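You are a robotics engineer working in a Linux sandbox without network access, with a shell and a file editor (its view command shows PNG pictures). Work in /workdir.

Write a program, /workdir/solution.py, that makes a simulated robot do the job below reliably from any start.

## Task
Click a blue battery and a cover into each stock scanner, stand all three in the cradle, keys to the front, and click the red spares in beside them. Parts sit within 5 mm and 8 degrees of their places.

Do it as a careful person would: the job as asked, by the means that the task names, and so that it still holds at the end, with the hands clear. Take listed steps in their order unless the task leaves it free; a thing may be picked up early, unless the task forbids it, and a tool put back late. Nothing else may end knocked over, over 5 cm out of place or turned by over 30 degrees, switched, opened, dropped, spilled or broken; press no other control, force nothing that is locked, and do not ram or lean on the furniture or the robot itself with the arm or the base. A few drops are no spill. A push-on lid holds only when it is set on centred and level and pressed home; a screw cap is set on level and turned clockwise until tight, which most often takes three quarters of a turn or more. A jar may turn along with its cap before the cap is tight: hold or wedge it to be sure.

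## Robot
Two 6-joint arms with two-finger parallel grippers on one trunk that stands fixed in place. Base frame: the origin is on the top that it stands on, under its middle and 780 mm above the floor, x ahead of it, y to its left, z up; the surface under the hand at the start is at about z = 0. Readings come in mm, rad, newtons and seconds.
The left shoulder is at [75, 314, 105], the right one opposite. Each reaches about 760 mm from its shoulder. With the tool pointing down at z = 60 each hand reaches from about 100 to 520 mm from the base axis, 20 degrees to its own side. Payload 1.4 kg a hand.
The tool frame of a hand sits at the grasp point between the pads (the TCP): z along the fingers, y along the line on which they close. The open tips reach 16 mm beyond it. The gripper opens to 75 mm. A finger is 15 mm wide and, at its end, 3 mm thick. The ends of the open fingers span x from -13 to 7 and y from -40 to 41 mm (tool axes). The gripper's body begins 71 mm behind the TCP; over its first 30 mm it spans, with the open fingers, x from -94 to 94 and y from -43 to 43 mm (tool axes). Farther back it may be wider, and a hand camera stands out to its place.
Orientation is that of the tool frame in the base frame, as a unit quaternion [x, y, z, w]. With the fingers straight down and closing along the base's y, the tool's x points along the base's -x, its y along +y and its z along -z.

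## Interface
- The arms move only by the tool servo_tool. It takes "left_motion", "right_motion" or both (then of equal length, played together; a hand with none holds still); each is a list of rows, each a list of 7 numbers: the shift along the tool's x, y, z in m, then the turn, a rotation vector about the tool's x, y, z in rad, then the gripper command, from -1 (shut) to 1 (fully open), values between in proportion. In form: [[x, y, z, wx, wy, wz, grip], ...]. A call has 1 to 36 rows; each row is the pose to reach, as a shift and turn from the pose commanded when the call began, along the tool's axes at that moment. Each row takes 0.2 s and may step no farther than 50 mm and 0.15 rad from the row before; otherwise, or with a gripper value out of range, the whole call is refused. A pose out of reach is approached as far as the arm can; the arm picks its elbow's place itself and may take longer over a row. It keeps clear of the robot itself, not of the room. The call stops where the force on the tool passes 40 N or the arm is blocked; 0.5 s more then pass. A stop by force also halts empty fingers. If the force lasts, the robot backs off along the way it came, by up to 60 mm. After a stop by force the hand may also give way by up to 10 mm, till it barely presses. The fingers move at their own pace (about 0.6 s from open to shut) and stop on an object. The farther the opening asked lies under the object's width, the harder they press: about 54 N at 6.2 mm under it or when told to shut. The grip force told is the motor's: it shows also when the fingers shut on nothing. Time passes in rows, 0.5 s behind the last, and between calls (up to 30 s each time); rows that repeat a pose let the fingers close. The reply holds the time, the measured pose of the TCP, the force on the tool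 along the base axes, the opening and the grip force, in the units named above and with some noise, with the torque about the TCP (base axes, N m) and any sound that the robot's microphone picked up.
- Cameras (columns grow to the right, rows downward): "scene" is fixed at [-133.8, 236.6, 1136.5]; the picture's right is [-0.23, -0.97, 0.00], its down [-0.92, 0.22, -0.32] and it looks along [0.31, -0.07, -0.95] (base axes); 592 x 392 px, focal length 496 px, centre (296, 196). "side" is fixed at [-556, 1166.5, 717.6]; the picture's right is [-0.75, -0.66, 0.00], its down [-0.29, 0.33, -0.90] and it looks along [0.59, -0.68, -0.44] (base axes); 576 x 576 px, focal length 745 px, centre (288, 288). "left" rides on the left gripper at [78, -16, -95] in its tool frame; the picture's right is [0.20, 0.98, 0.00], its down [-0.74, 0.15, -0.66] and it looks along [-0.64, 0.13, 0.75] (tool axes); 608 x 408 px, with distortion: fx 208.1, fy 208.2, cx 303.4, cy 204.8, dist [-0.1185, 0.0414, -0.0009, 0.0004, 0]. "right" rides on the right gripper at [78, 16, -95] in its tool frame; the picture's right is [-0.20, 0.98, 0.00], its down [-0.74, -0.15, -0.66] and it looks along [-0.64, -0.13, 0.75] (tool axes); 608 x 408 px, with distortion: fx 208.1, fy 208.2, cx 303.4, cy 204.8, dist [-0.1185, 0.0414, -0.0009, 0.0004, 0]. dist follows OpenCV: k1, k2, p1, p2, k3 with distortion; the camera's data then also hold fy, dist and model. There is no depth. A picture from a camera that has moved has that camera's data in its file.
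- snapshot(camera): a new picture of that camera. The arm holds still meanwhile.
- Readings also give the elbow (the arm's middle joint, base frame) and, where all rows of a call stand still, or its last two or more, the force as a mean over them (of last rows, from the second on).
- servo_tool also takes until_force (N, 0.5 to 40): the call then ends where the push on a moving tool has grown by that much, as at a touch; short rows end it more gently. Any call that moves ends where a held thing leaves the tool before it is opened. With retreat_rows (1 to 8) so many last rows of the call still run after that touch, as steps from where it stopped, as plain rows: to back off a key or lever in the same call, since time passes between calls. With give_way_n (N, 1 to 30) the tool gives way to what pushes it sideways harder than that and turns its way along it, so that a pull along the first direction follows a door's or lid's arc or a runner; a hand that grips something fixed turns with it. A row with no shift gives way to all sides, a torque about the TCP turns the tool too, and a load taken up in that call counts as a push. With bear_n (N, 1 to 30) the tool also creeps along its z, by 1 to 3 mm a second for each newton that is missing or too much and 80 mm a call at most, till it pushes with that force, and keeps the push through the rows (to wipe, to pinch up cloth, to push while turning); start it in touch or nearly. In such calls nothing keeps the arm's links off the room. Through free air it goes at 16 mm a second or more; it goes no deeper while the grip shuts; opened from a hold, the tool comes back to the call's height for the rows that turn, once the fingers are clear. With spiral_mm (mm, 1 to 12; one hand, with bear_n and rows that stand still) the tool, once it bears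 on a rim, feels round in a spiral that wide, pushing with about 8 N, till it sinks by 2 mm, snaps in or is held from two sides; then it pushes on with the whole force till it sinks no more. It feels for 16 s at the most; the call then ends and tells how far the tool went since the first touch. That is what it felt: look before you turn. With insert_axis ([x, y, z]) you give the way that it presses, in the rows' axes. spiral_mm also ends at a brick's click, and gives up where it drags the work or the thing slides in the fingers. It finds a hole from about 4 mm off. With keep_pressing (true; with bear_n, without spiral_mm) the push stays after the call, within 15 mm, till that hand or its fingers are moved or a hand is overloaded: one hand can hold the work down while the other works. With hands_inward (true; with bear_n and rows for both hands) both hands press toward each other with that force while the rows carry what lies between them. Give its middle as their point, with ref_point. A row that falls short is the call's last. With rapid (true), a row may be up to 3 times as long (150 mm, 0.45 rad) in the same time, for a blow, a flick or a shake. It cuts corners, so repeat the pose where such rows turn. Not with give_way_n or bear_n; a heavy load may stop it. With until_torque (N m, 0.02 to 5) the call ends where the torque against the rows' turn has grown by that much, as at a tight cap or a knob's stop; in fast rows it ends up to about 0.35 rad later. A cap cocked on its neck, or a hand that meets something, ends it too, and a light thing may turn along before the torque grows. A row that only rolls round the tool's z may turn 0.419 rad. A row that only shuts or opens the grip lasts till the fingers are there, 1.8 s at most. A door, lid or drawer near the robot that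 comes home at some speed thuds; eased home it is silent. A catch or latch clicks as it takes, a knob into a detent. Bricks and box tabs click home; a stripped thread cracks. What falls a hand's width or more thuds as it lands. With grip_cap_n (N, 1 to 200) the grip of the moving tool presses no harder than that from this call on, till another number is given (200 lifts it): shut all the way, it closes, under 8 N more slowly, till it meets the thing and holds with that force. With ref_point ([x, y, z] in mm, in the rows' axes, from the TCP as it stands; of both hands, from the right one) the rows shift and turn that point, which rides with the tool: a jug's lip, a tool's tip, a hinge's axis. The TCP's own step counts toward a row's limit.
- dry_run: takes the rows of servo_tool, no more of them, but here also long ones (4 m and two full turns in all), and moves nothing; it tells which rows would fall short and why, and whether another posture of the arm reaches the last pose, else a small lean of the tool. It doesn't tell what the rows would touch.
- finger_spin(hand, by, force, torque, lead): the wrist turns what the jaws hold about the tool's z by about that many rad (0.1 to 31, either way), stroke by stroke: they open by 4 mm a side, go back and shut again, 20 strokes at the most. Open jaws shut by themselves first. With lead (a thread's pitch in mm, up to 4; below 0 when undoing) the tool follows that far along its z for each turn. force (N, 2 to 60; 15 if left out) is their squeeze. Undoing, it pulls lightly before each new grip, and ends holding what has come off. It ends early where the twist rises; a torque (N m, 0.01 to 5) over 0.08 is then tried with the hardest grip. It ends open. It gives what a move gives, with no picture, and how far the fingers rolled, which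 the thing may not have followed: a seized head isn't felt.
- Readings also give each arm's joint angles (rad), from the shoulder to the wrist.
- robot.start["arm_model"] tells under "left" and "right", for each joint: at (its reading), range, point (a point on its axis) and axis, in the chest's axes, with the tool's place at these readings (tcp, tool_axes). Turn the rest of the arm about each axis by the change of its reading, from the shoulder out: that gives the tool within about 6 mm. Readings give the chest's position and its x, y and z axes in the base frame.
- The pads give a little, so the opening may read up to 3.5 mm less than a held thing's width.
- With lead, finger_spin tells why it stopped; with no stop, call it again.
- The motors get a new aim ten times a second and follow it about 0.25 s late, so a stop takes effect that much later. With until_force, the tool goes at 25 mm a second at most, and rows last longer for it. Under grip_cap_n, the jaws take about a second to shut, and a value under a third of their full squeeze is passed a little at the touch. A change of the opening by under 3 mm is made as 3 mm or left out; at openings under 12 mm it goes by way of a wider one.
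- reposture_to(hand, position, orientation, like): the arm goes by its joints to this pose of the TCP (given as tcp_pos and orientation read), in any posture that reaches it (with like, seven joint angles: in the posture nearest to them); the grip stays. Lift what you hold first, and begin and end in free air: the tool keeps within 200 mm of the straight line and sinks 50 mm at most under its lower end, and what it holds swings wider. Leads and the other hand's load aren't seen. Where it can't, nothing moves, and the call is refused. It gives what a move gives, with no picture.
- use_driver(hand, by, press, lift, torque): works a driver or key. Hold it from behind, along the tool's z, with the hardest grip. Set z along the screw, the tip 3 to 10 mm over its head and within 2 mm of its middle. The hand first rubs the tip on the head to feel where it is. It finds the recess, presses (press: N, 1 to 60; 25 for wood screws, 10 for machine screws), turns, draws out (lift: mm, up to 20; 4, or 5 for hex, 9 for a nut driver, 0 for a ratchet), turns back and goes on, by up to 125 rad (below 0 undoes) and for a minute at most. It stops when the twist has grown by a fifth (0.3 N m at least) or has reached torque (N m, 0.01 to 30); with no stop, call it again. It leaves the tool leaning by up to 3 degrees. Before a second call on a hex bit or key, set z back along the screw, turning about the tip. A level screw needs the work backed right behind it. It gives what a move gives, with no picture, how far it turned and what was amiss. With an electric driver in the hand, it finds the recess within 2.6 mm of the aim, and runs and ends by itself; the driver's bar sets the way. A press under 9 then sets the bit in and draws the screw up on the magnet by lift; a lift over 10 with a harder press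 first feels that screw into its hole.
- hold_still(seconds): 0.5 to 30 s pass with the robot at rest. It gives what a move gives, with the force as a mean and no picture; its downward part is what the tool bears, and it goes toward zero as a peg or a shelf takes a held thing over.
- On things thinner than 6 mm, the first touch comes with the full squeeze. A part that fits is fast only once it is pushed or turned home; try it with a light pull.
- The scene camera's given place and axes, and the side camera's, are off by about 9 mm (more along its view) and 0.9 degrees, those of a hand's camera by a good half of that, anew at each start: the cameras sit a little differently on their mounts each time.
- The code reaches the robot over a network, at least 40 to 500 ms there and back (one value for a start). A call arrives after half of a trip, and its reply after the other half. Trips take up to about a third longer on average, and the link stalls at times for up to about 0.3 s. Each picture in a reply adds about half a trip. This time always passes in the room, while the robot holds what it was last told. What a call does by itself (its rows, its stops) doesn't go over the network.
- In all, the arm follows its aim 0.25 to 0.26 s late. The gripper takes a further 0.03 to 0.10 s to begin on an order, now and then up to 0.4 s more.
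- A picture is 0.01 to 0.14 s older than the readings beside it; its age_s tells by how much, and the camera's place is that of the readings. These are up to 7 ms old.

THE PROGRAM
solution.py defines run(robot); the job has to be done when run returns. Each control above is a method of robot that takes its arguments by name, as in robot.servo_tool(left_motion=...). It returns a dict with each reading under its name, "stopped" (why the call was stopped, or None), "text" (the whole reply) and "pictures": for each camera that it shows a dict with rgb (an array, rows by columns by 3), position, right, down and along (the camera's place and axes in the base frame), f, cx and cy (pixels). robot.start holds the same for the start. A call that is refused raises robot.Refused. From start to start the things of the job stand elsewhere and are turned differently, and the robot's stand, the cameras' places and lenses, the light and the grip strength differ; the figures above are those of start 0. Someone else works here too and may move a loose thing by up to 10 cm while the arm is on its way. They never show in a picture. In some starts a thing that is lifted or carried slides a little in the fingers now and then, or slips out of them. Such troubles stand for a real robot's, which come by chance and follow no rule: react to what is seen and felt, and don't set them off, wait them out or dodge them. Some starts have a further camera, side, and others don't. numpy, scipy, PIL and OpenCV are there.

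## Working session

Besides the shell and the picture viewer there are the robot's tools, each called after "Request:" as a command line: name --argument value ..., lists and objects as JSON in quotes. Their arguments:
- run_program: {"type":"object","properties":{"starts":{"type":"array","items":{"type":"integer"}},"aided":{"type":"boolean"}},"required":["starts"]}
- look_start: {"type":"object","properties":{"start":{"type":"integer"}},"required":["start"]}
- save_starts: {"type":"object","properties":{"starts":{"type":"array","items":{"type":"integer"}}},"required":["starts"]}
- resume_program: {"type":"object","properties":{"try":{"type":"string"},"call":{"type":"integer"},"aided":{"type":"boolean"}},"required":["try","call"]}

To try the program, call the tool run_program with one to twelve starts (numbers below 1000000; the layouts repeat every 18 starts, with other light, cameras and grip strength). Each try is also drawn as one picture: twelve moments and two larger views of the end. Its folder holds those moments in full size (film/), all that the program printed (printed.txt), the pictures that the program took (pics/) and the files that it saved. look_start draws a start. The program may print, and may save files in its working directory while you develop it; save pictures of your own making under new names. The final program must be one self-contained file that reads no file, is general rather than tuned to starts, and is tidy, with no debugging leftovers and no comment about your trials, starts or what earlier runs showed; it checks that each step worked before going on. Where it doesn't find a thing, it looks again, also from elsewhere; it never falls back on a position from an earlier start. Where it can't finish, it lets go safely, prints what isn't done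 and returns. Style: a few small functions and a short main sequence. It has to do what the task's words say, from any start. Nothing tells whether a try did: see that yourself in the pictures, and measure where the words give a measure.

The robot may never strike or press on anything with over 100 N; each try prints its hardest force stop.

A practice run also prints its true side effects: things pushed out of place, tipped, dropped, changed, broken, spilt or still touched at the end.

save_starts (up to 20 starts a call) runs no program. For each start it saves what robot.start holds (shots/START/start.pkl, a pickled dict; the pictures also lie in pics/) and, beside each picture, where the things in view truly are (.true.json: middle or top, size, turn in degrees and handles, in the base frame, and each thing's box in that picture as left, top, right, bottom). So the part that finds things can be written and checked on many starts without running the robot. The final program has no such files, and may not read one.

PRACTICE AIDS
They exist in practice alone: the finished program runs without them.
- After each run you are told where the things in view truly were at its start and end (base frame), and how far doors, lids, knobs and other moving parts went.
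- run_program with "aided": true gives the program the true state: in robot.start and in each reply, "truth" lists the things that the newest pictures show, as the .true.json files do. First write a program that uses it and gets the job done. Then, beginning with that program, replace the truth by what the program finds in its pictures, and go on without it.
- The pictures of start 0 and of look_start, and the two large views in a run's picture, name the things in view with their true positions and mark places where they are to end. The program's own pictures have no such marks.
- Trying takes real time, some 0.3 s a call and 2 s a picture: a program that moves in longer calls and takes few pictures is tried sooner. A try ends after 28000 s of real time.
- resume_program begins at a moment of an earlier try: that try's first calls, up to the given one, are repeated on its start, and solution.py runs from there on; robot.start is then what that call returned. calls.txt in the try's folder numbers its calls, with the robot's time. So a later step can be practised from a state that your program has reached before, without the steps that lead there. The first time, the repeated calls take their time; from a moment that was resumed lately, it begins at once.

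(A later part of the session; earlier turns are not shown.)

```bash
cd /workdir; ls; wc -l dev/*.py; cat dev/lib0.py
```

```text
dev
pics
runs
shots
solution.py
start0
  153 dev/ba0.py
   12 dev/e1.py
   17 dev/e2.py
   82 dev/lib0.py
   11 dev/t1.py
   34 dev/t10.py
   27 dev/t2.py
   13 dev/t3.py
   17 dev/t4.py
   14 dev/t5.py
   12 dev/t6.py
   21 dev/t7.py
   63 dev/t8.py
   37 dev/t9.py
   44 dev/vis0.py
  557 total
import pickle
import numpy as np
from scipy.spatial.transform import Rotation as Rot
from scipy.optimize import least_squares

def pose(R, p):
    T = np.eye(4); T[:3, :3] = R; T[:3, 3] = p
    return T
def rotv(v): return Rot.from_rotvec(v).as_matrix()
def logR(R): return Rot.from_matrix(R).as_rotvec()
def inv(T): return pose(T[:3, :3].T, -T[:3, :3].T @ T[:3, 3])
DOWN = np.diag([-1., 1, -1])
def down(p, yaw=0, tilt=0, side=0):
    r = np.radians
    return pose(rotv([0, 0, r(yaw)]) @ rotv([0, -r(tilt), 0]) @ rotv([r(side), 0, 0]) @ DOWN, p)
J = [0, 1, 3, 4, 5, 6]
class Chain:
    def __init__(s, start, hand):
        m = start['arm_model'][hand]
        s.at = np.array(m['at'])[J]; s.rng = np.array(m['range'])[J]
        c = np.array(start['chest position'])
        s.pt = np.array(m['point'])[J] + c
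        s.ax = np.array(m['axis'])[J]; s.ax /= np.linalg.norm(s.ax, axis=1)[:, None]
        s.T0 = pose(Rot.from_matrix(np.array(m['tool_axes']).T).as_matrix(), np.array(m['tcp']) + c)
    def fk(s, q):
        T = np.eye(4)
        for a, p, d in zip(s.ax, s.pt, q - s.at):
            R = rotv(a * d); T = T @ pose(R, p - R @ p)
        return T @ s.T0
    def ik(s, T, q0):
        def f(q):
            F = s.fk(q); return np.r_[F[:3, 3] - T[:3, 3], 200 * logR(F[:3, :3] @ T[:3, :3].T)]
        r = least_squares(f, np.clip(q0, s.rng[:, 0] + 1e-4, s.rng[:, 1] - 1e-4), bounds=s.rng.T)
        return r.x, np.linalg.norm(r.fun)
def read(r, hand):
    return pose(Rot.from_quat(r[hand + '_orientation']).as_matrix(), r[hand + '_tcp_pos'])
LOG = []
class Arm:
    def __init__(s, robot, hand):
        s.robot, s.hand = robot, hand
        s.r = robot.start
        s.cmd = read(s.r, hand); s.grip = 1.
    def rows(s, T, step=35, turn=.12):
        D = inv(s.cmd) @ T; w = logR(D[:3, :3])
        n = int(max(1, np.ceil(np.linalg.norm(D[:3, 3]) / step), np.ceil(np.linalg.norm(w) / turn)))
        return [list(np.r_[D[:3, 3] / 1000 * k / n, w * k / n, s.grip]) for k in range(1, n + 1)]
    def go(s, T, grip=None, step=35, turn=.12, hold=1, **kw):
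        if grip is not None: s.grip = grip
        rows = s.rows(T, step, turn); rows += rows[-1:] * hold
        s.r = s.robot.servo_tool(**{s.hand + '_motion': [[float(x) for x in r] for r in rows]}, **kw)
        s.cmd = T.copy()
        M = read(s.r, s.hand)
        print(s.hand, 't', s.r['time_s'], 'cmd', T[:3, 3].round(1), 'err', (M[:3, 3] - T[:3, 3]).round(1), np.degrees(logR(M[:3, :3] @ T[:3, :3].T)).round(1), 'F', s.r[s.hand + '_ft_force'], 'w', s.r[s.hand + '_width'], s.r['stopped'], list(s.r.get('pictures', {})))
        LOG.append(dict(kind='go', hand=s.hand, cmd=T.copy(), r=dict(s.r)))
        return s.r
    def snap(s, cam=None):
        r = s.robot.snapshot(camera=cam or s.hand)
        LOG.append(dict(kind='snap', hand=s.hand, cmd=s.cmd.copy(), r=dict(r)))
        return r
def save(robot):
    pickle.dump(dict(start=dict(robot.start), log=LOG), open('log.pkl', 'wb'))
class Arm2(Arm):
    def __init__(s, robot, hand):
        super().__init__(robot, hand); s.ch = Chain(robot.start, hand)
    def q(s): return np.array(s.r[s.hand + '_joint angles'])[J]
    def solve(s, T):
        c = s.ch; az = np.arctan2(T[1, 3] - c.pt[0][1], T[0, 3] - c.pt[0][0]) * c.ax[0][2]
        return c.ik(T, np.array([az, .3, 1.5, 1.2, 1.57, 0]))
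    def travel(s, T, grip=None, hold=1, **kw):
        if grip is not None: s.grip = grip
        q0 = s.q(); q1, e = s.solve(T)
        if e > 1: print('UNREACH', e)
        F0 = s.ch.fk(q0)
        n = int(max(1, np.ceil(np.abs(q1 - q0).max() / .11), np.ceil(np.linalg.norm(T[:3, 3] - F0[:3, 3]) / 30), np.ceil(np.linalg.norm(logR(T[:3, :3] @ F0[:3, :3].T)) / .11)))
        rows = []
        for k in range(1, n + 1):
            D = inv(F0) @ s.ch.fk(q0 + (q1 - q0) * k / n)
            rows.append([float(x) for x in np.r_[D[:3, 3] / 1000, logR(D[:3, :3]), s.grip]])
        s.r = s.robot.servo_tool(**{s.hand + '_motion': rows + rows[-1:] * hold}, **kw)
        M = read(s.r, s.hand); s.cmd = M
        print(s.hand, 't', s.r['time_s'], 'cmd', T[:3, 3].round(1), 'err', (M[:3, 3] - T[:3, 3]).round(1), np.degrees(logR(M[:3, :3] @ T[:3, :3].T)).round(1), 'F', s.r[s.hand + '_ft_force'], 'w', s.r[s.hand + '_width'], s.r['stopped'], [l for l in s.r['text'].split('\n') if not l.startswith(('time_s','left_','right_','chest','left joints','right joints'))])
        LOG.append(dict(kind='go', hand=s.hand, cmd=T.copy(), r=dict(s.r)))
```

```bash
cd /workdir; cat dev/vis0.py; cat dev/ba0.py
```

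```text
from lib0 import *
import cv2
from scipy.ndimage import map_coordinates, gaussian_filter
np.set_printoptions(suppress=True,precision=2,linewidth=200)
def campose(p):
    return pose(Rot.from_matrix(np.array([p['right'],p['down'],p['along']]).T).as_matrix(),p['position'])
def proj(p,P):
    z=np.maximum(P[...,2],1e-3); x=P[...,0]/z; y=P[...,1]/z
    k1,k2,p1,p2,k3=p.get('dist',[0]*5); r2=x*x+y*y; g=1+r2*(k1+r2*(k2+r2*k3))
    return np.stack([p['f']*(x*g+2*p1*x*y+p2*(r2+2*x*x))+p['cx'], p.get('fy',p['f'])*(y*g+p1*(r2+2*y*y)+2*p2*x*y)+p['cy']],-1)
def app(T,P): return P@T[:3,:3].T+T[:3,3]
def exp6(v): return pose(rotv(v[3:6]),v[:3])
def ray(p,uv):
    K=np.array([[p['f'],0,p['cx']],[0,p.get('fy',p['f']),p['cy']],[0,0,1]])
    u=cv2.undistortPointsIter(np.array(uv,float).reshape(-1,1,2),K,np.array(p.get('dist',[0]*5),float),None,None,(3,50,1e-9))[:,0]
    return np.c_[u,np.ones(len(u))]
def ortho(p,C,z,x0,x1,y0,y1,s=5):
    xs=np.arange(x0,x1,1/s); ys=np.arange(y0,y1,1/s)
    X,Y=np.meshgrid(xs,ys); uv=proj(p,app(inv(C),np.stack([X,Y,np.full_like(X,z)],-1))).astype(np.float32)
    return cv2.remap(p['rgb'],uv[...,0],uv[...,1],cv2.INTER_CUBIC)
def pics(run):
    d=pickle.load(open(run+'/log.pkl','rb')); out=[]; last=None
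    for e in d['log']:
        if e['kind']=='go': last=e['r']
        elif e['kind']=='snap':
            for h,p in e['r']['pictures'].items():
                out.append(dict(hand=h,p=p,r=last,truth=e['r'].get('truth'),cmd=e['cmd']))
    return d,out
def box_edges(lo,hi):
    c=[np.array([x,y,z],float) for x in (lo[0],hi[0]) for y in (lo[1],hi[1]) for z in (lo[2],hi[2])]
    return [(c[i],c[j]) for i in range(8) for j in range(i) if bin(i^j).count('1')==1]
def draw(img,p,M,edges,col,s=1):
    for a,b in edges:
        Q=app(M,a+(b-a)*np.linspace(0,1,12)[:,None])
        if (Q[:,2]<10).any(): continue
        uv=(proj(p,Q)+.5)*s-.5
        if np.abs(uv).max()>5000: continue
        cv2.polylines(img,[np.round(uv*16).astype(np.int32)],False,col,1,cv2.LINE_AA,4)
def tpose(t):
    return pose(rotv([0,0,np.radians(t['yaw']+90)]),[t['centre'][0],t['centre'][1],t['foot_top_z'][0]])
def sheet(ims,out,cols=3):
    h,w=ims[0].shape[:2]; W=np.zeros((h*((len(ims)+cols-1)//cols),w*cols,3),np.uint8)
    for j,i in enumerate(ims): W[(j//cols)*h:(j//cols)*h+i.shape[0],(j%cols)*w:(j%cols)*w+i.shape[1]]=i
    cv2.imwrite(out,W[...,::-1])
from vis0 import *
GREY,YELLOW,BLUE,RED,GREEN=np.array([[1,1,1.],[1.5,1.5,-3],[-1.5,-1.5,3],[3,-1.5,-1.5],[0,3,0]])/3
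E3=np.eye(3)
def seg(a,b,n,face,side,col,sil=0,rad=0,reach=99):
    a,b=np.array(a,float),np.array(b,float); t=(b-a)/np.linalg.norm(b-a)
    return [np.r_[a+(b-a)*(k+.5)/n,t,face,side,col,sil,rad,reach] for k in range(n)]
def rect(x,y,z,lx,ly,nx,ny,col,trim=1.5,reach=99):
    o=[]
    for s in (-1,1):
        if nx: o+=seg((x-lx/2+trim,y+s*ly/2,z),(x+lx/2-trim,y+s*ly/2,z),nx,E3[2],s*E3[1],col,reach=reach)
        if ny: o+=seg((x+s*lx/2,y-ly/2+trim,z),(x+s*lx/2,y+ly/2-trim,z),ny,E3[2],s*E3[0],col,reach=reach)
    return o
def block(c,size,ns,col,rad=0,trim=2,reach=99):
    o=[];c=np.array(c,float);h=np.array(size)/2-rad
    for i in range(3):
        j,k=(i+1)%3,(i+2)%3
        if ns[i]:
            for s in (-1,1):
                for u in (-1,1):
                    m=c+s*h[j]*E3[j]+u*h[k]*E3[k]; d=(h[i]-trim)*E3[i]
                    o+=seg(m-d,m+d,ns[i],s*E3[j],u*E3[k],col,1,rad,reach)
    return o
def frame(x,y,z,l,w,t,h,col):
    o=[]
    for s in (-1,1):
        o+=block((x,y+s*(w+t)/2,z+h/2),(l,t,h),(14,0,0),col,reach=4)
        o+=block((x+s*(l+t)/2,y,z+h/2),(t,w,h),(0,9,0),col,reach=4)
    return o
D0=dict(lab_l=44,lab_w=26,lab_x=0,st_p=5,st_t=2,st_w=26,st_x=0,sc_h=22,sc_r=2,fr_x=15,fr_l=57,fr_w=35,fr_t=3,fr_h=3,
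  cr_h=14,bay_x=0,bay_y0=-146,bay_y1=-88,bay_l=57,bay_w=35,bay_t=3,bay_h=3,pk_x=10,pk_y=-15,pk_p=72,pk_l=56,pk_w=25,pk_t=4,bat_l=56,bat_w=34,cov_l=70,cov_w=48,sc_l=150,sc_w=54,pk_h=44)
def model(name,D):
    if 'cover' in name:
        o=[]
        for k in range(-3,4): o+=rect(D['st_x']+k*D['st_p'],0,18,D['st_t'],D['st_w'],0,4,GREY,2,reach=1.6)
        for k in range(-3,4): o+=rect(D['st_x']+k*D['st_p'],0,18,D['st_t'],D['st_w'],1,0,GREY,.5,reach=4)
        o+=block((0,0,9),(D['cov_l'],D['cov_w'],18),(14,10,0),-GREY)
    elif 'battery' in name:
        h,col=(19,RED) if 'spare' in name else (14,BLUE)
        o=rect(D['lab_x'],0,h,D['lab_l'],D['lab_w'],12,8,GREEN,reach=3)+block((0,0,h/2),(D['bat_l'],D['bat_w'],h),(12,8,2),col)
    elif 'stock' in name:
        o=block((0,0,D['sc_h']/2),(D['sc_l'],D['sc_w'],D['sc_h']),(30,12,3),YELLOW,D['sc_r'])+frame(D['fr_x'],0,D['sc_h'],D['fr_l'],D['fr_w'],D['fr_t'],D['fr_h'],-GREY)
    elif 'cradle' in name:
        o=[]
        for y in (D['bay_y0'],D['bay_y1']): o+=frame(D['bay_x'],y,D['cr_h'],D['bay_l'],D['bay_w'],D['bay_t'],D['bay_h'],-GREY)
        for k in range(3):
            y=D['pk_y']+k*D['pk_p']
            o+=rect(D['pk_x'],y,D['pk_h'],D['pk_w']+2*D['pk_t'],D['pk_l']+2*D['pk_t'],7,12,GREY,reach=3)
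            o+=rect(D['pk_x'],y,D['pk_h'],D['pk_w'],D['pk_l'],7,12,-GREY,reach=3)
    return np.array(o)
def place(m,M):
    P=app(M,m[:,:3]); t,a,b=[m[:,i:i+3]@M[:3,:3].T for i in (3,6,9)]
    fa,fb=(a*P).sum(1)<0,(b*P).sum(1)<0
    sil=m[:,15]>0
    n=np.cross(t,P); n/=np.linalg.norm(n,axis=1)[:,None]
    n*=np.sign((n*(b+a*sil[:,None])).sum(1))[:,None]
    return P+n*m[:,16:17],n,t,np.where(sil,fa!=fb,fa)&(P[:,2]>20)
def grad(p,P,n2):
    return np.stack([((proj(p,P+.01*e)-proj(p,P-.01*e))*n2).sum(1)/.02 for e in E3],1)
def measure(p,img,m,M,R,mask=None,thr=2.):
    P,n,t,vis=place(m,M); idx=np.flatnonzero(vis); P,n,t=P[idx],n[idx],t[idx]
    uv=proj(p,P); tt=proj(p,P+.1*t)-uv; tt/=np.linalg.norm(tt,axis=1)[:,None]+1e-12
    n2=np.c_[-tt[:,1],tt[:,0]]; n2*=np.sign(((proj(p,P+.1*n)-uv)*n2).sum(1))[:,None]
    ok=(uv[:,0]>4)&(uv[:,0]<603)&(uv[:,1]>4)&(uv[:,1]<403)
    if mask is not None:
        ok&=~mask[np.clip(uv[:,1].astype(int),0,407),np.clip(uv[:,0].astype(int),0,607)]
    idx,uv,tt,n2,P=idx[ok],uv[ok],tt[ok],n2[ok],P[ok]
    if not len(idx): return idx,uv,n2,np.zeros(0)
    s=np.arange(-R-1,R+1.01,.25)
    xy=(uv[:,None,None]+n2[:,None,None]*s[None,:,None,None]+tt[:,None,None]*np.array([-1,0,1.])[None,None,:,None])
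    prof=sum(map_coordinates(img[...,c],[xy[...,1],xy[...,0]],order=3,prefilter=False,mode='nearest').mean(2)*m[idx,12+c][:,None] for c in range(3))
    g=prof[:,:-4]-prof[:,4:]; s=s[2:-2]
    scale=np.abs((grad(p,P,n2)*n[ok]).sum(1))
    lim=np.minimum(R,np.maximum(m[idx,17]*scale,1) if R<4 else R+0*scale)
    k=np.where(np.abs(s)[None]<=lim[:,None],g,-1e9).argmax(1); r=np.arange(len(k))
    a,b,c=g[r,k-1],g[r,k],g[r,k+1]
    good=(b>thr)&(b>=a)&(b>=c)
    off=s[k]+.25*.5*(a-c)/np.minimum(a-2*b+c,-1e-6)
    return idx[good],(uv+n2*off[:,None])[good],n2[good],b[good]
def gripmask(hand):
    m=np.zeros((408,608),np.uint8)
    pts=np.array([(250,165),(240,165),(130,270),(160,408),(440,408),(455,310),(365,188),(352,190),(345,305),(245,305)])
    if hand=='right': pts=np.c_[607-pts[:,0],pts[:,1]-4]
    cv2.fillPoly(m,[pts.astype(np.int32)],1); return cv2.dilate(m,np.ones((13,13),np.uint8))>0
def fitcam(p,img,items,C,mask,Rs=(10,8,6,4,3,2,2)):
    for R in Rs:
        ms=[(m,T,measure(p,img,m,inv(C)@T,R,mask)) for m,T in items]
        for it in range(4):
            A=[];b=[]
            for m,T,(idx,uv,n2,st) in ms:
                if not len(idx): continue
                P=place(m[idx],inv(C)@T)[0]; g=grad(p,P,n2)
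                A.append(np.c_[g,np.cross(P,g)]); b.append(((uv-proj(p,P))*n2).sum(1))
            A=np.vstack(A);b=np.concatenate(b); w=1/(1+(b/(R/4))**2)
            H=A.T@(A*w[:,None])+np.diag([1/100]*3+[100]*3)
            C=C@inv(exp6(np.linalg.solve(H,A.T@(b*w))))
    return C,np.median(np.abs(b)),len(b)
def show(p,items,C,s=2,gain=1.):
    im=cv2.resize(np.clip(p['rgb']*gain,0,255).astype(np.uint8),None,fx=s,fy=s,interpolation=cv2.INTER_CUBIC)
    for m,T in items:
        P,n,t,v=place(m,inv(C)@T)
        for u in (proj(p,P[v])+.5)*s-.5:
            if np.abs(u).max()<5000: cv2.circle(im,tuple(np.round(u*16).astype(int)),16,(0,255,0),-1,cv2.LINE_AA,4)
    return im
D0.update(fr_x=-10,fr_l=58,fr_w=36,bay_y0=-152,bay_y1=-92,bay_l=58,bay_w=36,pk_x=0,pk_y=-18,pk_p=74,pk_l=62,pk_w=28,pk_t=3,cr_h=14)
def adj(T):
    R,p=T[:3,:3],T[:3,3]; K=np.array([[0,-p[2],p[1]],[p[2],0,-p[0]],[-p[1],p[0],0]])
    return np.block([[R,K@R],[np.zeros((3,3)),R]])
def bundle(views,objs,D,free,model=model,rounds=(2,2,2),prior=3.,oprior=.35):
    """views: dict(p,img,C,mask,ids); objs: dict(name,T,T0)"""
    D=dict(D);D1=dict(D);nv,no=len(views),len(objs); N=6*nv+3*no+len(free)
    names={o['name'] for o in objs}
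    for R in rounds:
        ms={n:model(n,D) for n in names}
        meas=[[(j,measure(v['p'],v['img'],ms[objs[j]['name']],inv(v['C'])@objs[j]['T'],R,v['mask'])) for j in v['ids']] for v in views]
        for it in range(3):
            ms={n:model(n,D) for n in names}
            dm={n:[model(n,{**D,k:D[k]+.1}) for k in free] for n in names}
            H=np.zeros((N,N));B=np.zeros(N);allb=[]
            for i,v in enumerate(views):
                for j,(idx,uv,n2,st) in meas[i]:
                    if len(idx)<8: continue
                    o=objs[j];M=inv(v['C'])@o['T'];m=ms[o['name']]
                    P=place(m[idx],M)[0];g=grad(v['p'],P,n2);A=np.c_[g,np.cross(P,g)]
                    b=((uv-proj(v['p'],P))*n2).sum(1);w=1/(1+(b/.4)**2)/.3**2;allb.append(b)
                    Ad=np.stack([((place(q[idx],M)[0]-P)*g).sum(1)/.1 if not np.array_equal(q,m) else 0*b for q in dm[o['name']]],1) if free else np.zeros((len(b),0))
                    Jm=np.c_[A,(A@adj(M))[:,[0,1,5]],Ad]
                    ix=np.r_[6*i+np.arange(6),6*nv+3*j+np.arange(3),6*nv+3*no+np.arange(len(free))]
                    H[np.ix_(ix,ix)]+=Jm.T@(Jm*w[:,None]);B[ix]+=Jm.T@(b*w)
            pr=np.r_[np.tile([1/100]*3+[100]*3,nv),np.tile([1/oprior**2,1/oprior**2,1/(oprior/57)**2],no),[1/prior**2]*len(free)]
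            for j,o in enumerate(objs):
                E=inv(o['T'])@o['T0'];s=slice(6*nv+3*j,6*nv+3*j+3);B[s]+=pr[s]*np.r_[E[:2,3],logR(E[:3,:3])[2]]
            for k,f in enumerate(free): B[6*nv+3*no+k]+=(D1[f]-D[f])/prior**2
            Cv=np.linalg.inv(H+np.diag(pr));x=Cv@B
            for i,v in enumerate(views): v['C']=v['C']@inv(exp6(x[6*i:6*i+6]));v['cov']=Cv[6*i:6*i+6,6*i:6*i+6]
            for j,o in enumerate(objs): a=x[6*nv+3*j:6*nv+3*j+3];o['T']=o['T']@exp6([a[0],a[1],0,0,0,a[2]])
            for k,f in enumerate(free): D[f]+=x[6*nv+3*no+k]
        print('median',np.median(np.abs(np.concatenate(allb))))
    print({f:(round(float(D[f]),2),round(float(np.sqrt(Cv[6*nv+3*no+k,6*nv+3*no+k])),2)) for k,f in enumerate(free)})
    return D
def setup(P,D,skip=()):
    objs=[];key={};views=[]
    for i,e in enumerate(P):
        if i in skip or e['hand'] not in('left','right'): continue
        p=e['p'];ids=[]
        for t in e['truth']:
            if 'scanner' in t['name'] or 'batt' in t['name']:
                k=(t['name'],tuple(t['centre']))
                if k not in key: key[k]=len(objs);objs.append(dict(name=t['name'],T=tpose(t),T0=tpose(t)))
                if np.linalg.norm(np.array(t['centre'])-p['position'])<(450 if 'cradle' in t['name'] else 330): ids.append(key[k])
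        v=dict(p=p,img=p['rgb'].astype(float),mask=gripmask(e['hand']),ids=ids,e=e,i=i)
        v['C']=campose(p)
        views.append(v)
    return views,objs
```

View /workdir/start0/pics/000_scene.png

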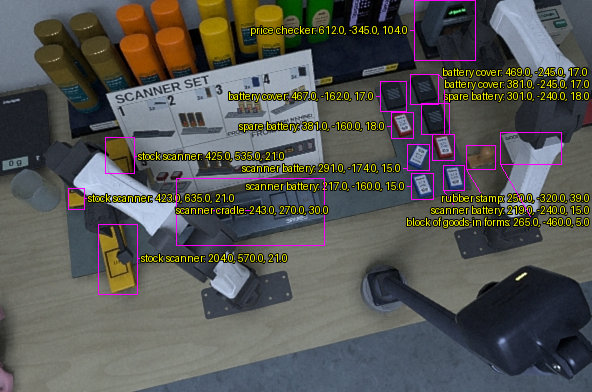

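View /workdir/start0/pics/000_side.png

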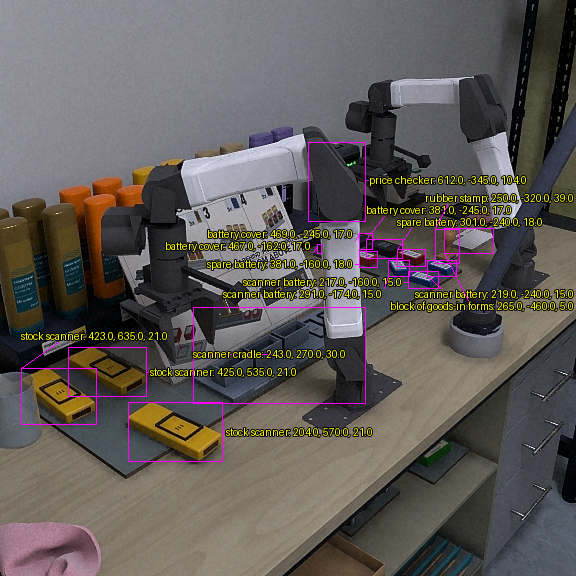

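```bash
cd /workdir; cat > dev/t11.py <<'E'
import json,glob
for n in range(18):
    T={}
    for f in glob.glob(f'shots/{n}/pics/*.true.json'):
        d=json.load(open(f))
        for t in (d if isinstance(d,list) else d.get('things',d)):
            T[(t['name'],tuple(t['centre']))]=t
    if n==0:
        for k,t in T.items(): print({a:b for a,b in t.items() if a!='box'})
    s=lambda key:' '.join('(%d,%d,%d)'%(t['centre'][0],t['centre'][1],t['yaw']) for k,t in sorted(T.items()) if key in k[0])
    print(n,'L',s('leaflet'),'C',s('cradle'),'S',s('stock'),'B',s('scanner batt'),'R',s('spare'),'V',s('cover'))
E
python3 dev/t11.py; cat dev/t8.py; cat dev/t10.py
```

```text
{'name': 'stock scanner', 'centre': [425.0, 535.0, 21.0], 'size': [54.0, 150.0, 25.0], 'yaw': -88.0, 'tilt': 0, 'foot_top_z': [8.0, 33.0]}
{'name': 'stock scanner', 'centre': [423.0, 635.0, 21.0], 'size': [54.0, 150.0, 25.0], 'yaw': -93.0, 'tilt': 0, 'foot_top_z': [8.0, 33.0]}
{'name': 'stock scanner', 'centre': [204.0, 570.0, 21.0], 'size': [54.0, 150.0, 25.0], 'yaw': -84.0, 'tilt': 0, 'foot_top_z': [8.0, 33.0]}
{'name': 'scanner battery', 'centre': [217.0, -160.0, 15.0], 'size': [34.0, 56.0, 14.0], 'yaw': -87.0, 'tilt': 0, 'foot_top_z': [8.0, 22.0]}
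{'name': 'scanner battery', 'centre': [219.0, -240.0, 15.0], 'size': [34.0, 56.0, 14.0], 'yaw': -94.0, 'tilt': 0, 'foot_top_z': [8.0, 22.0]}
{'name': 'scanner battery', 'centre': [291.0, -174.0, 15.0], 'size': [34.0, 56.0, 14.0], 'yaw': 49.0, 'tilt': 0, 'foot_top_z': [8.0, 22.0]}
{'name': 'spare battery', 'centre': [301.0, -240.0, 18.0], 'size': [34.0, 56.0, 19.0], 'yaw': -92.0, 'tilt': 0, 'foot_top_z': [8.0, 27.0]}
{'name': 'spare battery', 'centre': [381.0, -160.0, 18.0], 'size': [34.0, 56.0, 19.0], 'yaw': -85.0, 'tilt': 0, 'foot_top_z': [8.0, 27.0]}
{'name': 'battery cover', 'centre': [381.0, -245.0, 17.0], 'size': [48.0, 70.0, 18.0], 'yaw': -90.0, 'tilt': 0, 'foot_top_z': [8.0, 26.0]}
{'name': 'battery cover', 'centre': [467.0, -162.0, 17.0], 'size': [48.0, 70.0, 18.0], 'yaw': -90.0, 'tilt': 0, 'foot_top_z': [8.0, 26.0]}
{'name': 'battery cover', 'centre': [469.0, -245.0, 17.0], 'size': [48.0, 70.0, 18.0], 'yaw': -90.0, 'tilt': 0, 'foot_top_z': [8.0, 26.0]}
{'name': 'rubber stamp', 'centre': [250.0, -320.0, 39.0], 'size': [62.0, 32.0, 78.0], 'yaw': -90.0, 'tilt': 0, 'foot_top_z': [0.0, 78.0], 'handles': [[250.0, -320.0, 61.0]]}
{'name': 'price checker', 'centre': [612.0, -345.0, 104.0], 'size': [128.0, 116.0, 208.0], 'yaw': -90.0, 'tilt': 0, 'foot_top_z': [0.0, 208.0]}
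{'name': 'block of goods-in forms', 'centre': [265.0, -460.0, 5.0], 'size': [127.0, 77.0, 9.0], 'yaw': -90.0, 'tilt': 0, 'foot_top_z': [0.0, 9.0]}
{'name': 'scanner cradle', 'centre': [243.0, 270.0, 30.0], 'size': [364.0, 100.0, 44.0], 'yaw': -90.0, 'tilt': 0, 'foot_top_z': [8.0, 52.0]}
{'name': 'ticket printer switch', 'centre': [525.0, -524.0, 103.0], 'handles': [[525.0, -524.0, 105.0]], 'moves': 'slides', 'axis': [0.0, -1.0, 0.0], 'now': 0.0, 'shut_open': [0.0, 14.0]}
0 L  C (243,270,-90) S (204,570,-84) (423,635,-93) (425,535,-88) B (217,-160,-87) (219,-240,-94) (291,-174,49) R (301,-240,-92) (381,-160,-85) V (381,-245,-90) (467,-162,-90) (469,-245,-90)
1 L (430,224,-89) C (243,220,-90) S (207,516,53) (423,585,-93) (425,485,-88) B (217,-210,-87) (219,-290,-94) (281,-229,8) R (301,-290,-92) (381,-210,-85) V (381,-295,-90) (467,-212,-90) (469,-295,-90)
2 L  C (243,270,-90) S (252,602,-4) (400,636,-89) (425,535,-88) B (219,-240,-94) (229,-144,19) (299,-160,-88) R (301,-240,-92) (381,-160,-85) V (381,-245,-90) (469,-245,-90) (486,-162,119)
3 L  C (243,270,-90) S (263,585,-89) (423,635,-93) (425,535,-88) B (217,-160,-87) (219,-240,-94) (299,-160,-88) R (301,-240,-92) (381,-160,-85) V (381,-245,-90) (467,-162,-90) (469,-245,-90)
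4 L  C (243,270,-90) S (208,576,-149) (423,635,-93) (425,535,-88) B (206,-241,-31) (228,-149,92) (299,-160,-88) R (301,-240,-92) (381,-160,-85) V (389,-243,11) (469,-245,-90) (482,-151,27)
5 L  C (243,270,-90) S (203,600,-48) (423,635,-93) (425,535,-88) B (217,-160,-87) (229,-236,-150) (303,-170,87) R (301,-240,-92) (381,-160,-85) V (381,-245,-90) (467,-162,-90) (469,-245,-90)
6 L  C (243,270,-90) S (263,585,-89) (423,635,-93) (425,535,-88) B (217,-160,-87) (219,-240,-94) (289,-153,94) R (301,-240,-92) (381,-160,-85) V (381,-245,-90) (467,-162,-90) (469,-245,-90)
7 L  C (243,270,-90) S (263,585,-89) (423,635,-93) (425,535,-88) B (217,-160,-87) (219,-240,-94) (286,-145,10) R (301,-240,-92) (381,-160,-85) V (381,-245,-90) (468,-153,-36) (469,-245,-90)
8 L  C (243,270,-90) S (213,569,115) (423,635,-93) (425,535,-88) B (217,-160,-87) (219,-240,-94) (299,-160,-88) R (301,-240,-92) (381,-160,-85) V (381,-245,-90) (467,-162,-90) (469,-245,-90)
9 L  C (243,270,-90) S (217,601,53) (423,635,-93) (425,535,-88) B (217,-160,-87) (226,-231,154) (314,-143,12) R (301,-240,-92) (381,-160,-85) V (371,-243,8) (467,-162,-90) (469,-245,-90)
10 L  C (243,270,-90) S (208,593,-66) (423,635,-93) (425,535,-88) B (215,-147,86) (219,-240,-94) (299,-160,-88) R (285,-233,176) (381,-160,-85) V (381,-245,-90) (467,-162,-90) (469,-245,-90)
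11 L  C (243,270,-90) S (202,600,71) (375,642,-84) (425,535,-88) B (204,-228,91) (217,-160,-87) (299,-160,-88) R (301,-240,-92) (381,-160,-85) V (381,-245,-90) (467,-162,-90) (469,-245,-90)
12 L  C (243,270,-90) S (285,583,0) (423,635,-93) (425,535,-88) B (202,-173,-104) (219,-240,-94) (299,-160,-88) R (301,-240,-92) (381,-160,-85) V (381,-245,-90) (469,-245,-90) (482,-173,-109)
13 L  C (243,270,-90) S (242,568,150) (423,635,-93) (425,535,-88) B (217,-160,-87) (219,-240,-94) (299,-160,-88) R (301,-240,-92) (381,-160,-85) V (381,-245,-90) (450,-157,-179) (469,-245,-90)
14 L  C (243,270,-90) S (263,585,-89) (423,635,-93) (425,535,-88) B (217,-160,-87) (226,-229,24) (293,-174,-14) R (301,-240,-92) (381,-160,-85) V (381,-245,-90) (467,-162,-90) (469,-245,-90)
15 L  C (243,270,-90) S (225,590,-10) (423,635,-93) (425,535,-88) B (202,-162,42) (219,-240,-94) (299,-160,-88) R (301,-240,-92) (381,-160,-85) V (381,-245,-90) (467,-162,-90) (469,-245,-90)
16 L  C (243,270,-90) S (226,572,-37) (423,635,-93) (425,535,-88) B (217,-160,-87) (219,-240,-94) (299,-160,-88) R (301,-240,-92) (381,-160,-85) V (381,-245,-90) (467,-162,-90) (469,-245,-90)
17 L  C (243,270,-90) S (204,595,-78) (423,635,-93) (425,535,-88) B (217,-160,-87) (218,-226,166) (299,-160,-88) R (301,-240,-92) (381,-160,-85) V (381,-245,-90) (467,-162,-90) (469,-245,-90)
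from ba0 import *
import glob
views=[];keys=[]
def X0(h):
    s=1 if h=='left' else -1
    al=np.array([-.6428,.133*s,.7544]);r=np.array([.2025*s,.9793,0]);
    return pose(Rot.from_matrix(np.array([r,np.cross(al,r),al]).T).as_matrix(),[78.3,-15.7*s,-95.5])
for run in ['003_start0','004_start1','004_start2','004_start3','004_start5']:
    d,P=pics('../runs/'+run)
    for h in('left','right'):
        st=int(run.split('start')[1])
        for w in (75,38,0):
            es=[e for e in P if e['hand']==h and abs(e['r'][h+'_width']-w)<.4 and not e['r']['stopped']]
            if es: views.append(dict(key=(st,h),p=es[0]['p'],img=np.mean([e['p']['rgb'] for e in es],0),w=w,n=len(es)))
for i in range(18):
    s=pickle.load(open(f'../shots/{i}/start.pkl','rb'))
    for h in('left','right'):
        if i not in(0,1,2,3,5): views.append(dict(key=(i,h),p=s['pictures'][h],img=s['pictures'][h]['rgb'].astype(float),w=75,n=1))
F0=dict(a1=-14,a2=-45,b1x=3,b1y=2.5,b2x=3,b2y=5,c1y=7,c2y=18,tx=3,tz=12)
def fmodel(F,w):
    o=[];cam=np.array([.6,0,-.8])
    for s in(-1,1):
        y=lambda d:s*(w/2+d)
        if w>30: o+=seg((F['a1'],y(0),5),(F['a2'],y(0),-35),14,cam,(-.3,-s,.3),-GREY)
        o+=seg((F['b1x'],y(F['b1y']),8),(F['b2x'],y(F['b2y']),-10),6,cam,(0,s,0),-GREY)
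        o+=seg((F['b2x'],y(F['c1y']),-18),(F['b2x'],y(F['c2y']),-42),10,cam,(0,s,0),-GREY)
        o+=seg((F['tx'],y(.5),F['tz']),(F['tx'],y(1.5),F['tz']),2,cam,(.7,0,.7),-GREY)
    return np.array(o)
X={}
def score(p,img,m,M):
    P,n,t,v=place(m,M);uv=proj(p,P);n2=proj(p,P+.1*n)-uv;tt=proj(p,P+.1*t)-uv;tt/=np.linalg.norm(tt,axis=1)[:,None]
    nn=np.c_[-tt[:,1],tt[:,0]];n2=nn*np.sign((nn*n2).sum(1))[:,None]
    g=np.log(gaussian_filter(img.mean(2),1.2)+10);f=lambda u:map_coordinates(g,[u[...,1],u[...,0]],order=1)
    sh=np.array([(x,y) for x in range(-16,17) for y in range(-16,17)],float)
    u=uv[None]+sh[:,None];sc=np.tanh(4*(f(u+1.5*n2)-f(u-1.5*n2))).sum(1)
    return sh[sc.argmax()]
for v in views:
    if v['key'] not in X:
        x=X0(v['key'][1]);sh=score(v['p'],v['img'],fmodel(F0,75),inv(x));X[v['key']]=x@exp6([-sh[0]*.55,-sh[1]*.55,0,0,0,0])
keys=list(X);F=dict(F0);fk=list(F)
for R in(5,4,3,3,2,2):
    meas=[measure(v['p'],v['img'],fmodel(F,v['w']),inv(X[v['key']]),R,thr=3) for v in views]
    for it in range(3):
        N=6*len(keys)+len(fk);H=np.zeros((N,N));B=np.zeros(N);ab=[]
        for v,(idx,uv,n2,st) in zip(views,meas):
            M=inv(X[v['key']]);P=place(fmodel(F,v['w'])[idx],M)[0];g=grad(v['p'],P,n2)
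            Ad=np.stack([((place(fmodel({**F,k:F[k]+.1},v['w'])[idx],M)[0]-P)*g).sum(1)/.1 for k in fk],1)
            Jm=np.c_[g,np.cross(P,g),Ad];b=((uv-proj(v['p'],P))*n2).sum(1);w=1/(1+(b/(R/5))**2)/.4**2*(1 if v['n']==1 and v['w']==75 else 4);ab.append(b)
            ix=np.r_[6*keys.index(v['key'])+np.arange(6),6*len(keys)+np.arange(len(fk))]
            H[np.ix_(ix,ix)]+=Jm.T@(Jm*w[:,None]);B[ix]+=Jm.T@(b*w)
        pr=np.r_[np.tile([1/9]*3+[(57/.35)**2]*3,len(keys)),[1/25]*len(fk)]
        for j,k in enumerate(keys):
            E=inv(X0(k[1]))@X[k];B[6*j:6*j+6]+=pr[:6]*np.r_[E[:3,3],logR(E[:3,:3])]
        x=np.linalg.solve(H+np.diag(pr),B)
        for j,k in enumerate(keys): X[k]=X[k]@inv(exp6(x[6*j:6*j+6]))
        for j,k in enumerate(fk): F[k]+=x[6*len(keys)+j]
    print(np.median(np.abs(np.concatenate(ab))),{k:round(float(x),1) for k,x in F.items()})
A=np.array([np.r_[X[k][:3,3]-X0(k[1])[:3,3],np.degrees(logR(X[k][:3,:3]@X0(k[1])[:3,:3].T))] for k in keys])
for k,a in list(zip(keys,A))[:10]: print(k,a)
print(A.mean(0),A.std(0),np.abs(A).max(0))
ims=[show(dict(v['p'],rgb=v['img']),[(fmodel(F,v['w']),np.eye(4))],X[v['key']],3,1.6)[450:960,420:1330] for v in views[:6]]
sheet(ims,'../pics/a.png',2)
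pickle.dump(X,open('mounts.pkl','wb'))
from ba0 import *
out=pickle.load(open('errs.pkl','rb'))
out=[o for i,o in enumerate(out) if np.sqrt(o['cov'][2,2])<1]
def frames(c,q):
    T=np.eye(4);A=[];P=[]
    for a,p,d in zip(c.ax,c.pt,q-c.at):
        A.append(T[:3,:3]@a);P.append(app(T,p));R=rotv(a*d);T=T@pose(R,p-R@p)
    return np.array(A),np.array(P),T@c.T0
for o in out:
    A,P,T=frames(o['ch'],o['q']);o['J']=np.c_[np.cross(A,T[:3,3]-P),A].T
    ms=[(1,1.5,(P[1]+P[2])/2),(2,1.,(P[2]+P[3])/2),(3,.45,(P[3]+P[4])/2),(4,.4,P[5]),(5,.7,app(T,np.array([-35,0,-70.])))]
    o['tau']=np.array([sum(m*9.8e-3*A[j]@np.cross(c-P[j],[0,0,-1]) for k,m,c in ms if k>=j) for j in range(6)])
keys=sorted({(o['st'],o['hand']) for o in out})
def solve(mount,sag,verbose=True):
    def res(x,raw=False):
        r=[]
        for o in out:
            k=keys.index((o['st'],o['hand']));y=x[9+12*k:21+12*k]
            dq=y[:6]+np.r_[0,x[3:8]]*o['tau']*sag
            d=o['J']@dq;G=o['G'].copy();G=pose(rotv(d[3:])@G[:3,:3],G[:3,3]+d[:3])
            C=G@exp6(np.r_[x[:3],0,0,0])@exp6(y[6:]*mount)@o['X'];E=inv(o['C'])@C;e=np.r_[E[:3,3],logR(E[:3,:3])]
            if raw:
                G1=o['C']@inv(o['X']);G2=C@inv(o['X']);r.append(np.r_[(G1-G2)[:3,3],np.degrees(logR(G1[:3,:3]@G2[:3,:3].T))])
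            else: r.append(np.linalg.solve(np.linalg.cholesky(o['cov']+np.diag([.25]*3+[(.1/57)**2]*3)),e))
        if raw: return np.array(r)
        return np.r_[np.concatenate(r),x[9:]/np.tile([.05]*6+[1,1,1,.007,.007,.007],len(keys)),x[3:9]/.05]
    s=least_squares(res,np.zeros(9+12*len(keys)),loss='soft_l1',x_scale='jac',max_nfev=15)
    R=res(s.x,True);print('cost',s.cost,'tool',s.x[:3],'sag deg/Nm',np.degrees(s.x[3:8]),'rms',1.48*np.median(np.abs(R),0))
    if verbose:
        for k,key in enumerate(keys): y=s.x[9+12*k:21+12*k];print(key,np.degrees(y[:6]),y[6:9],np.degrees(y[9:]))
        for o,r in zip(out,R):
            if np.abs(r[:3]).max()>1.8 or np.abs(r[3:]).max()>.6: print(o['st'],o['hand'],o['G'][:3,3],r)
solve(0,0,False);solve(0,1,False);solve(1,1)
print(out[0]['tau'],out[4]['tau'])
```

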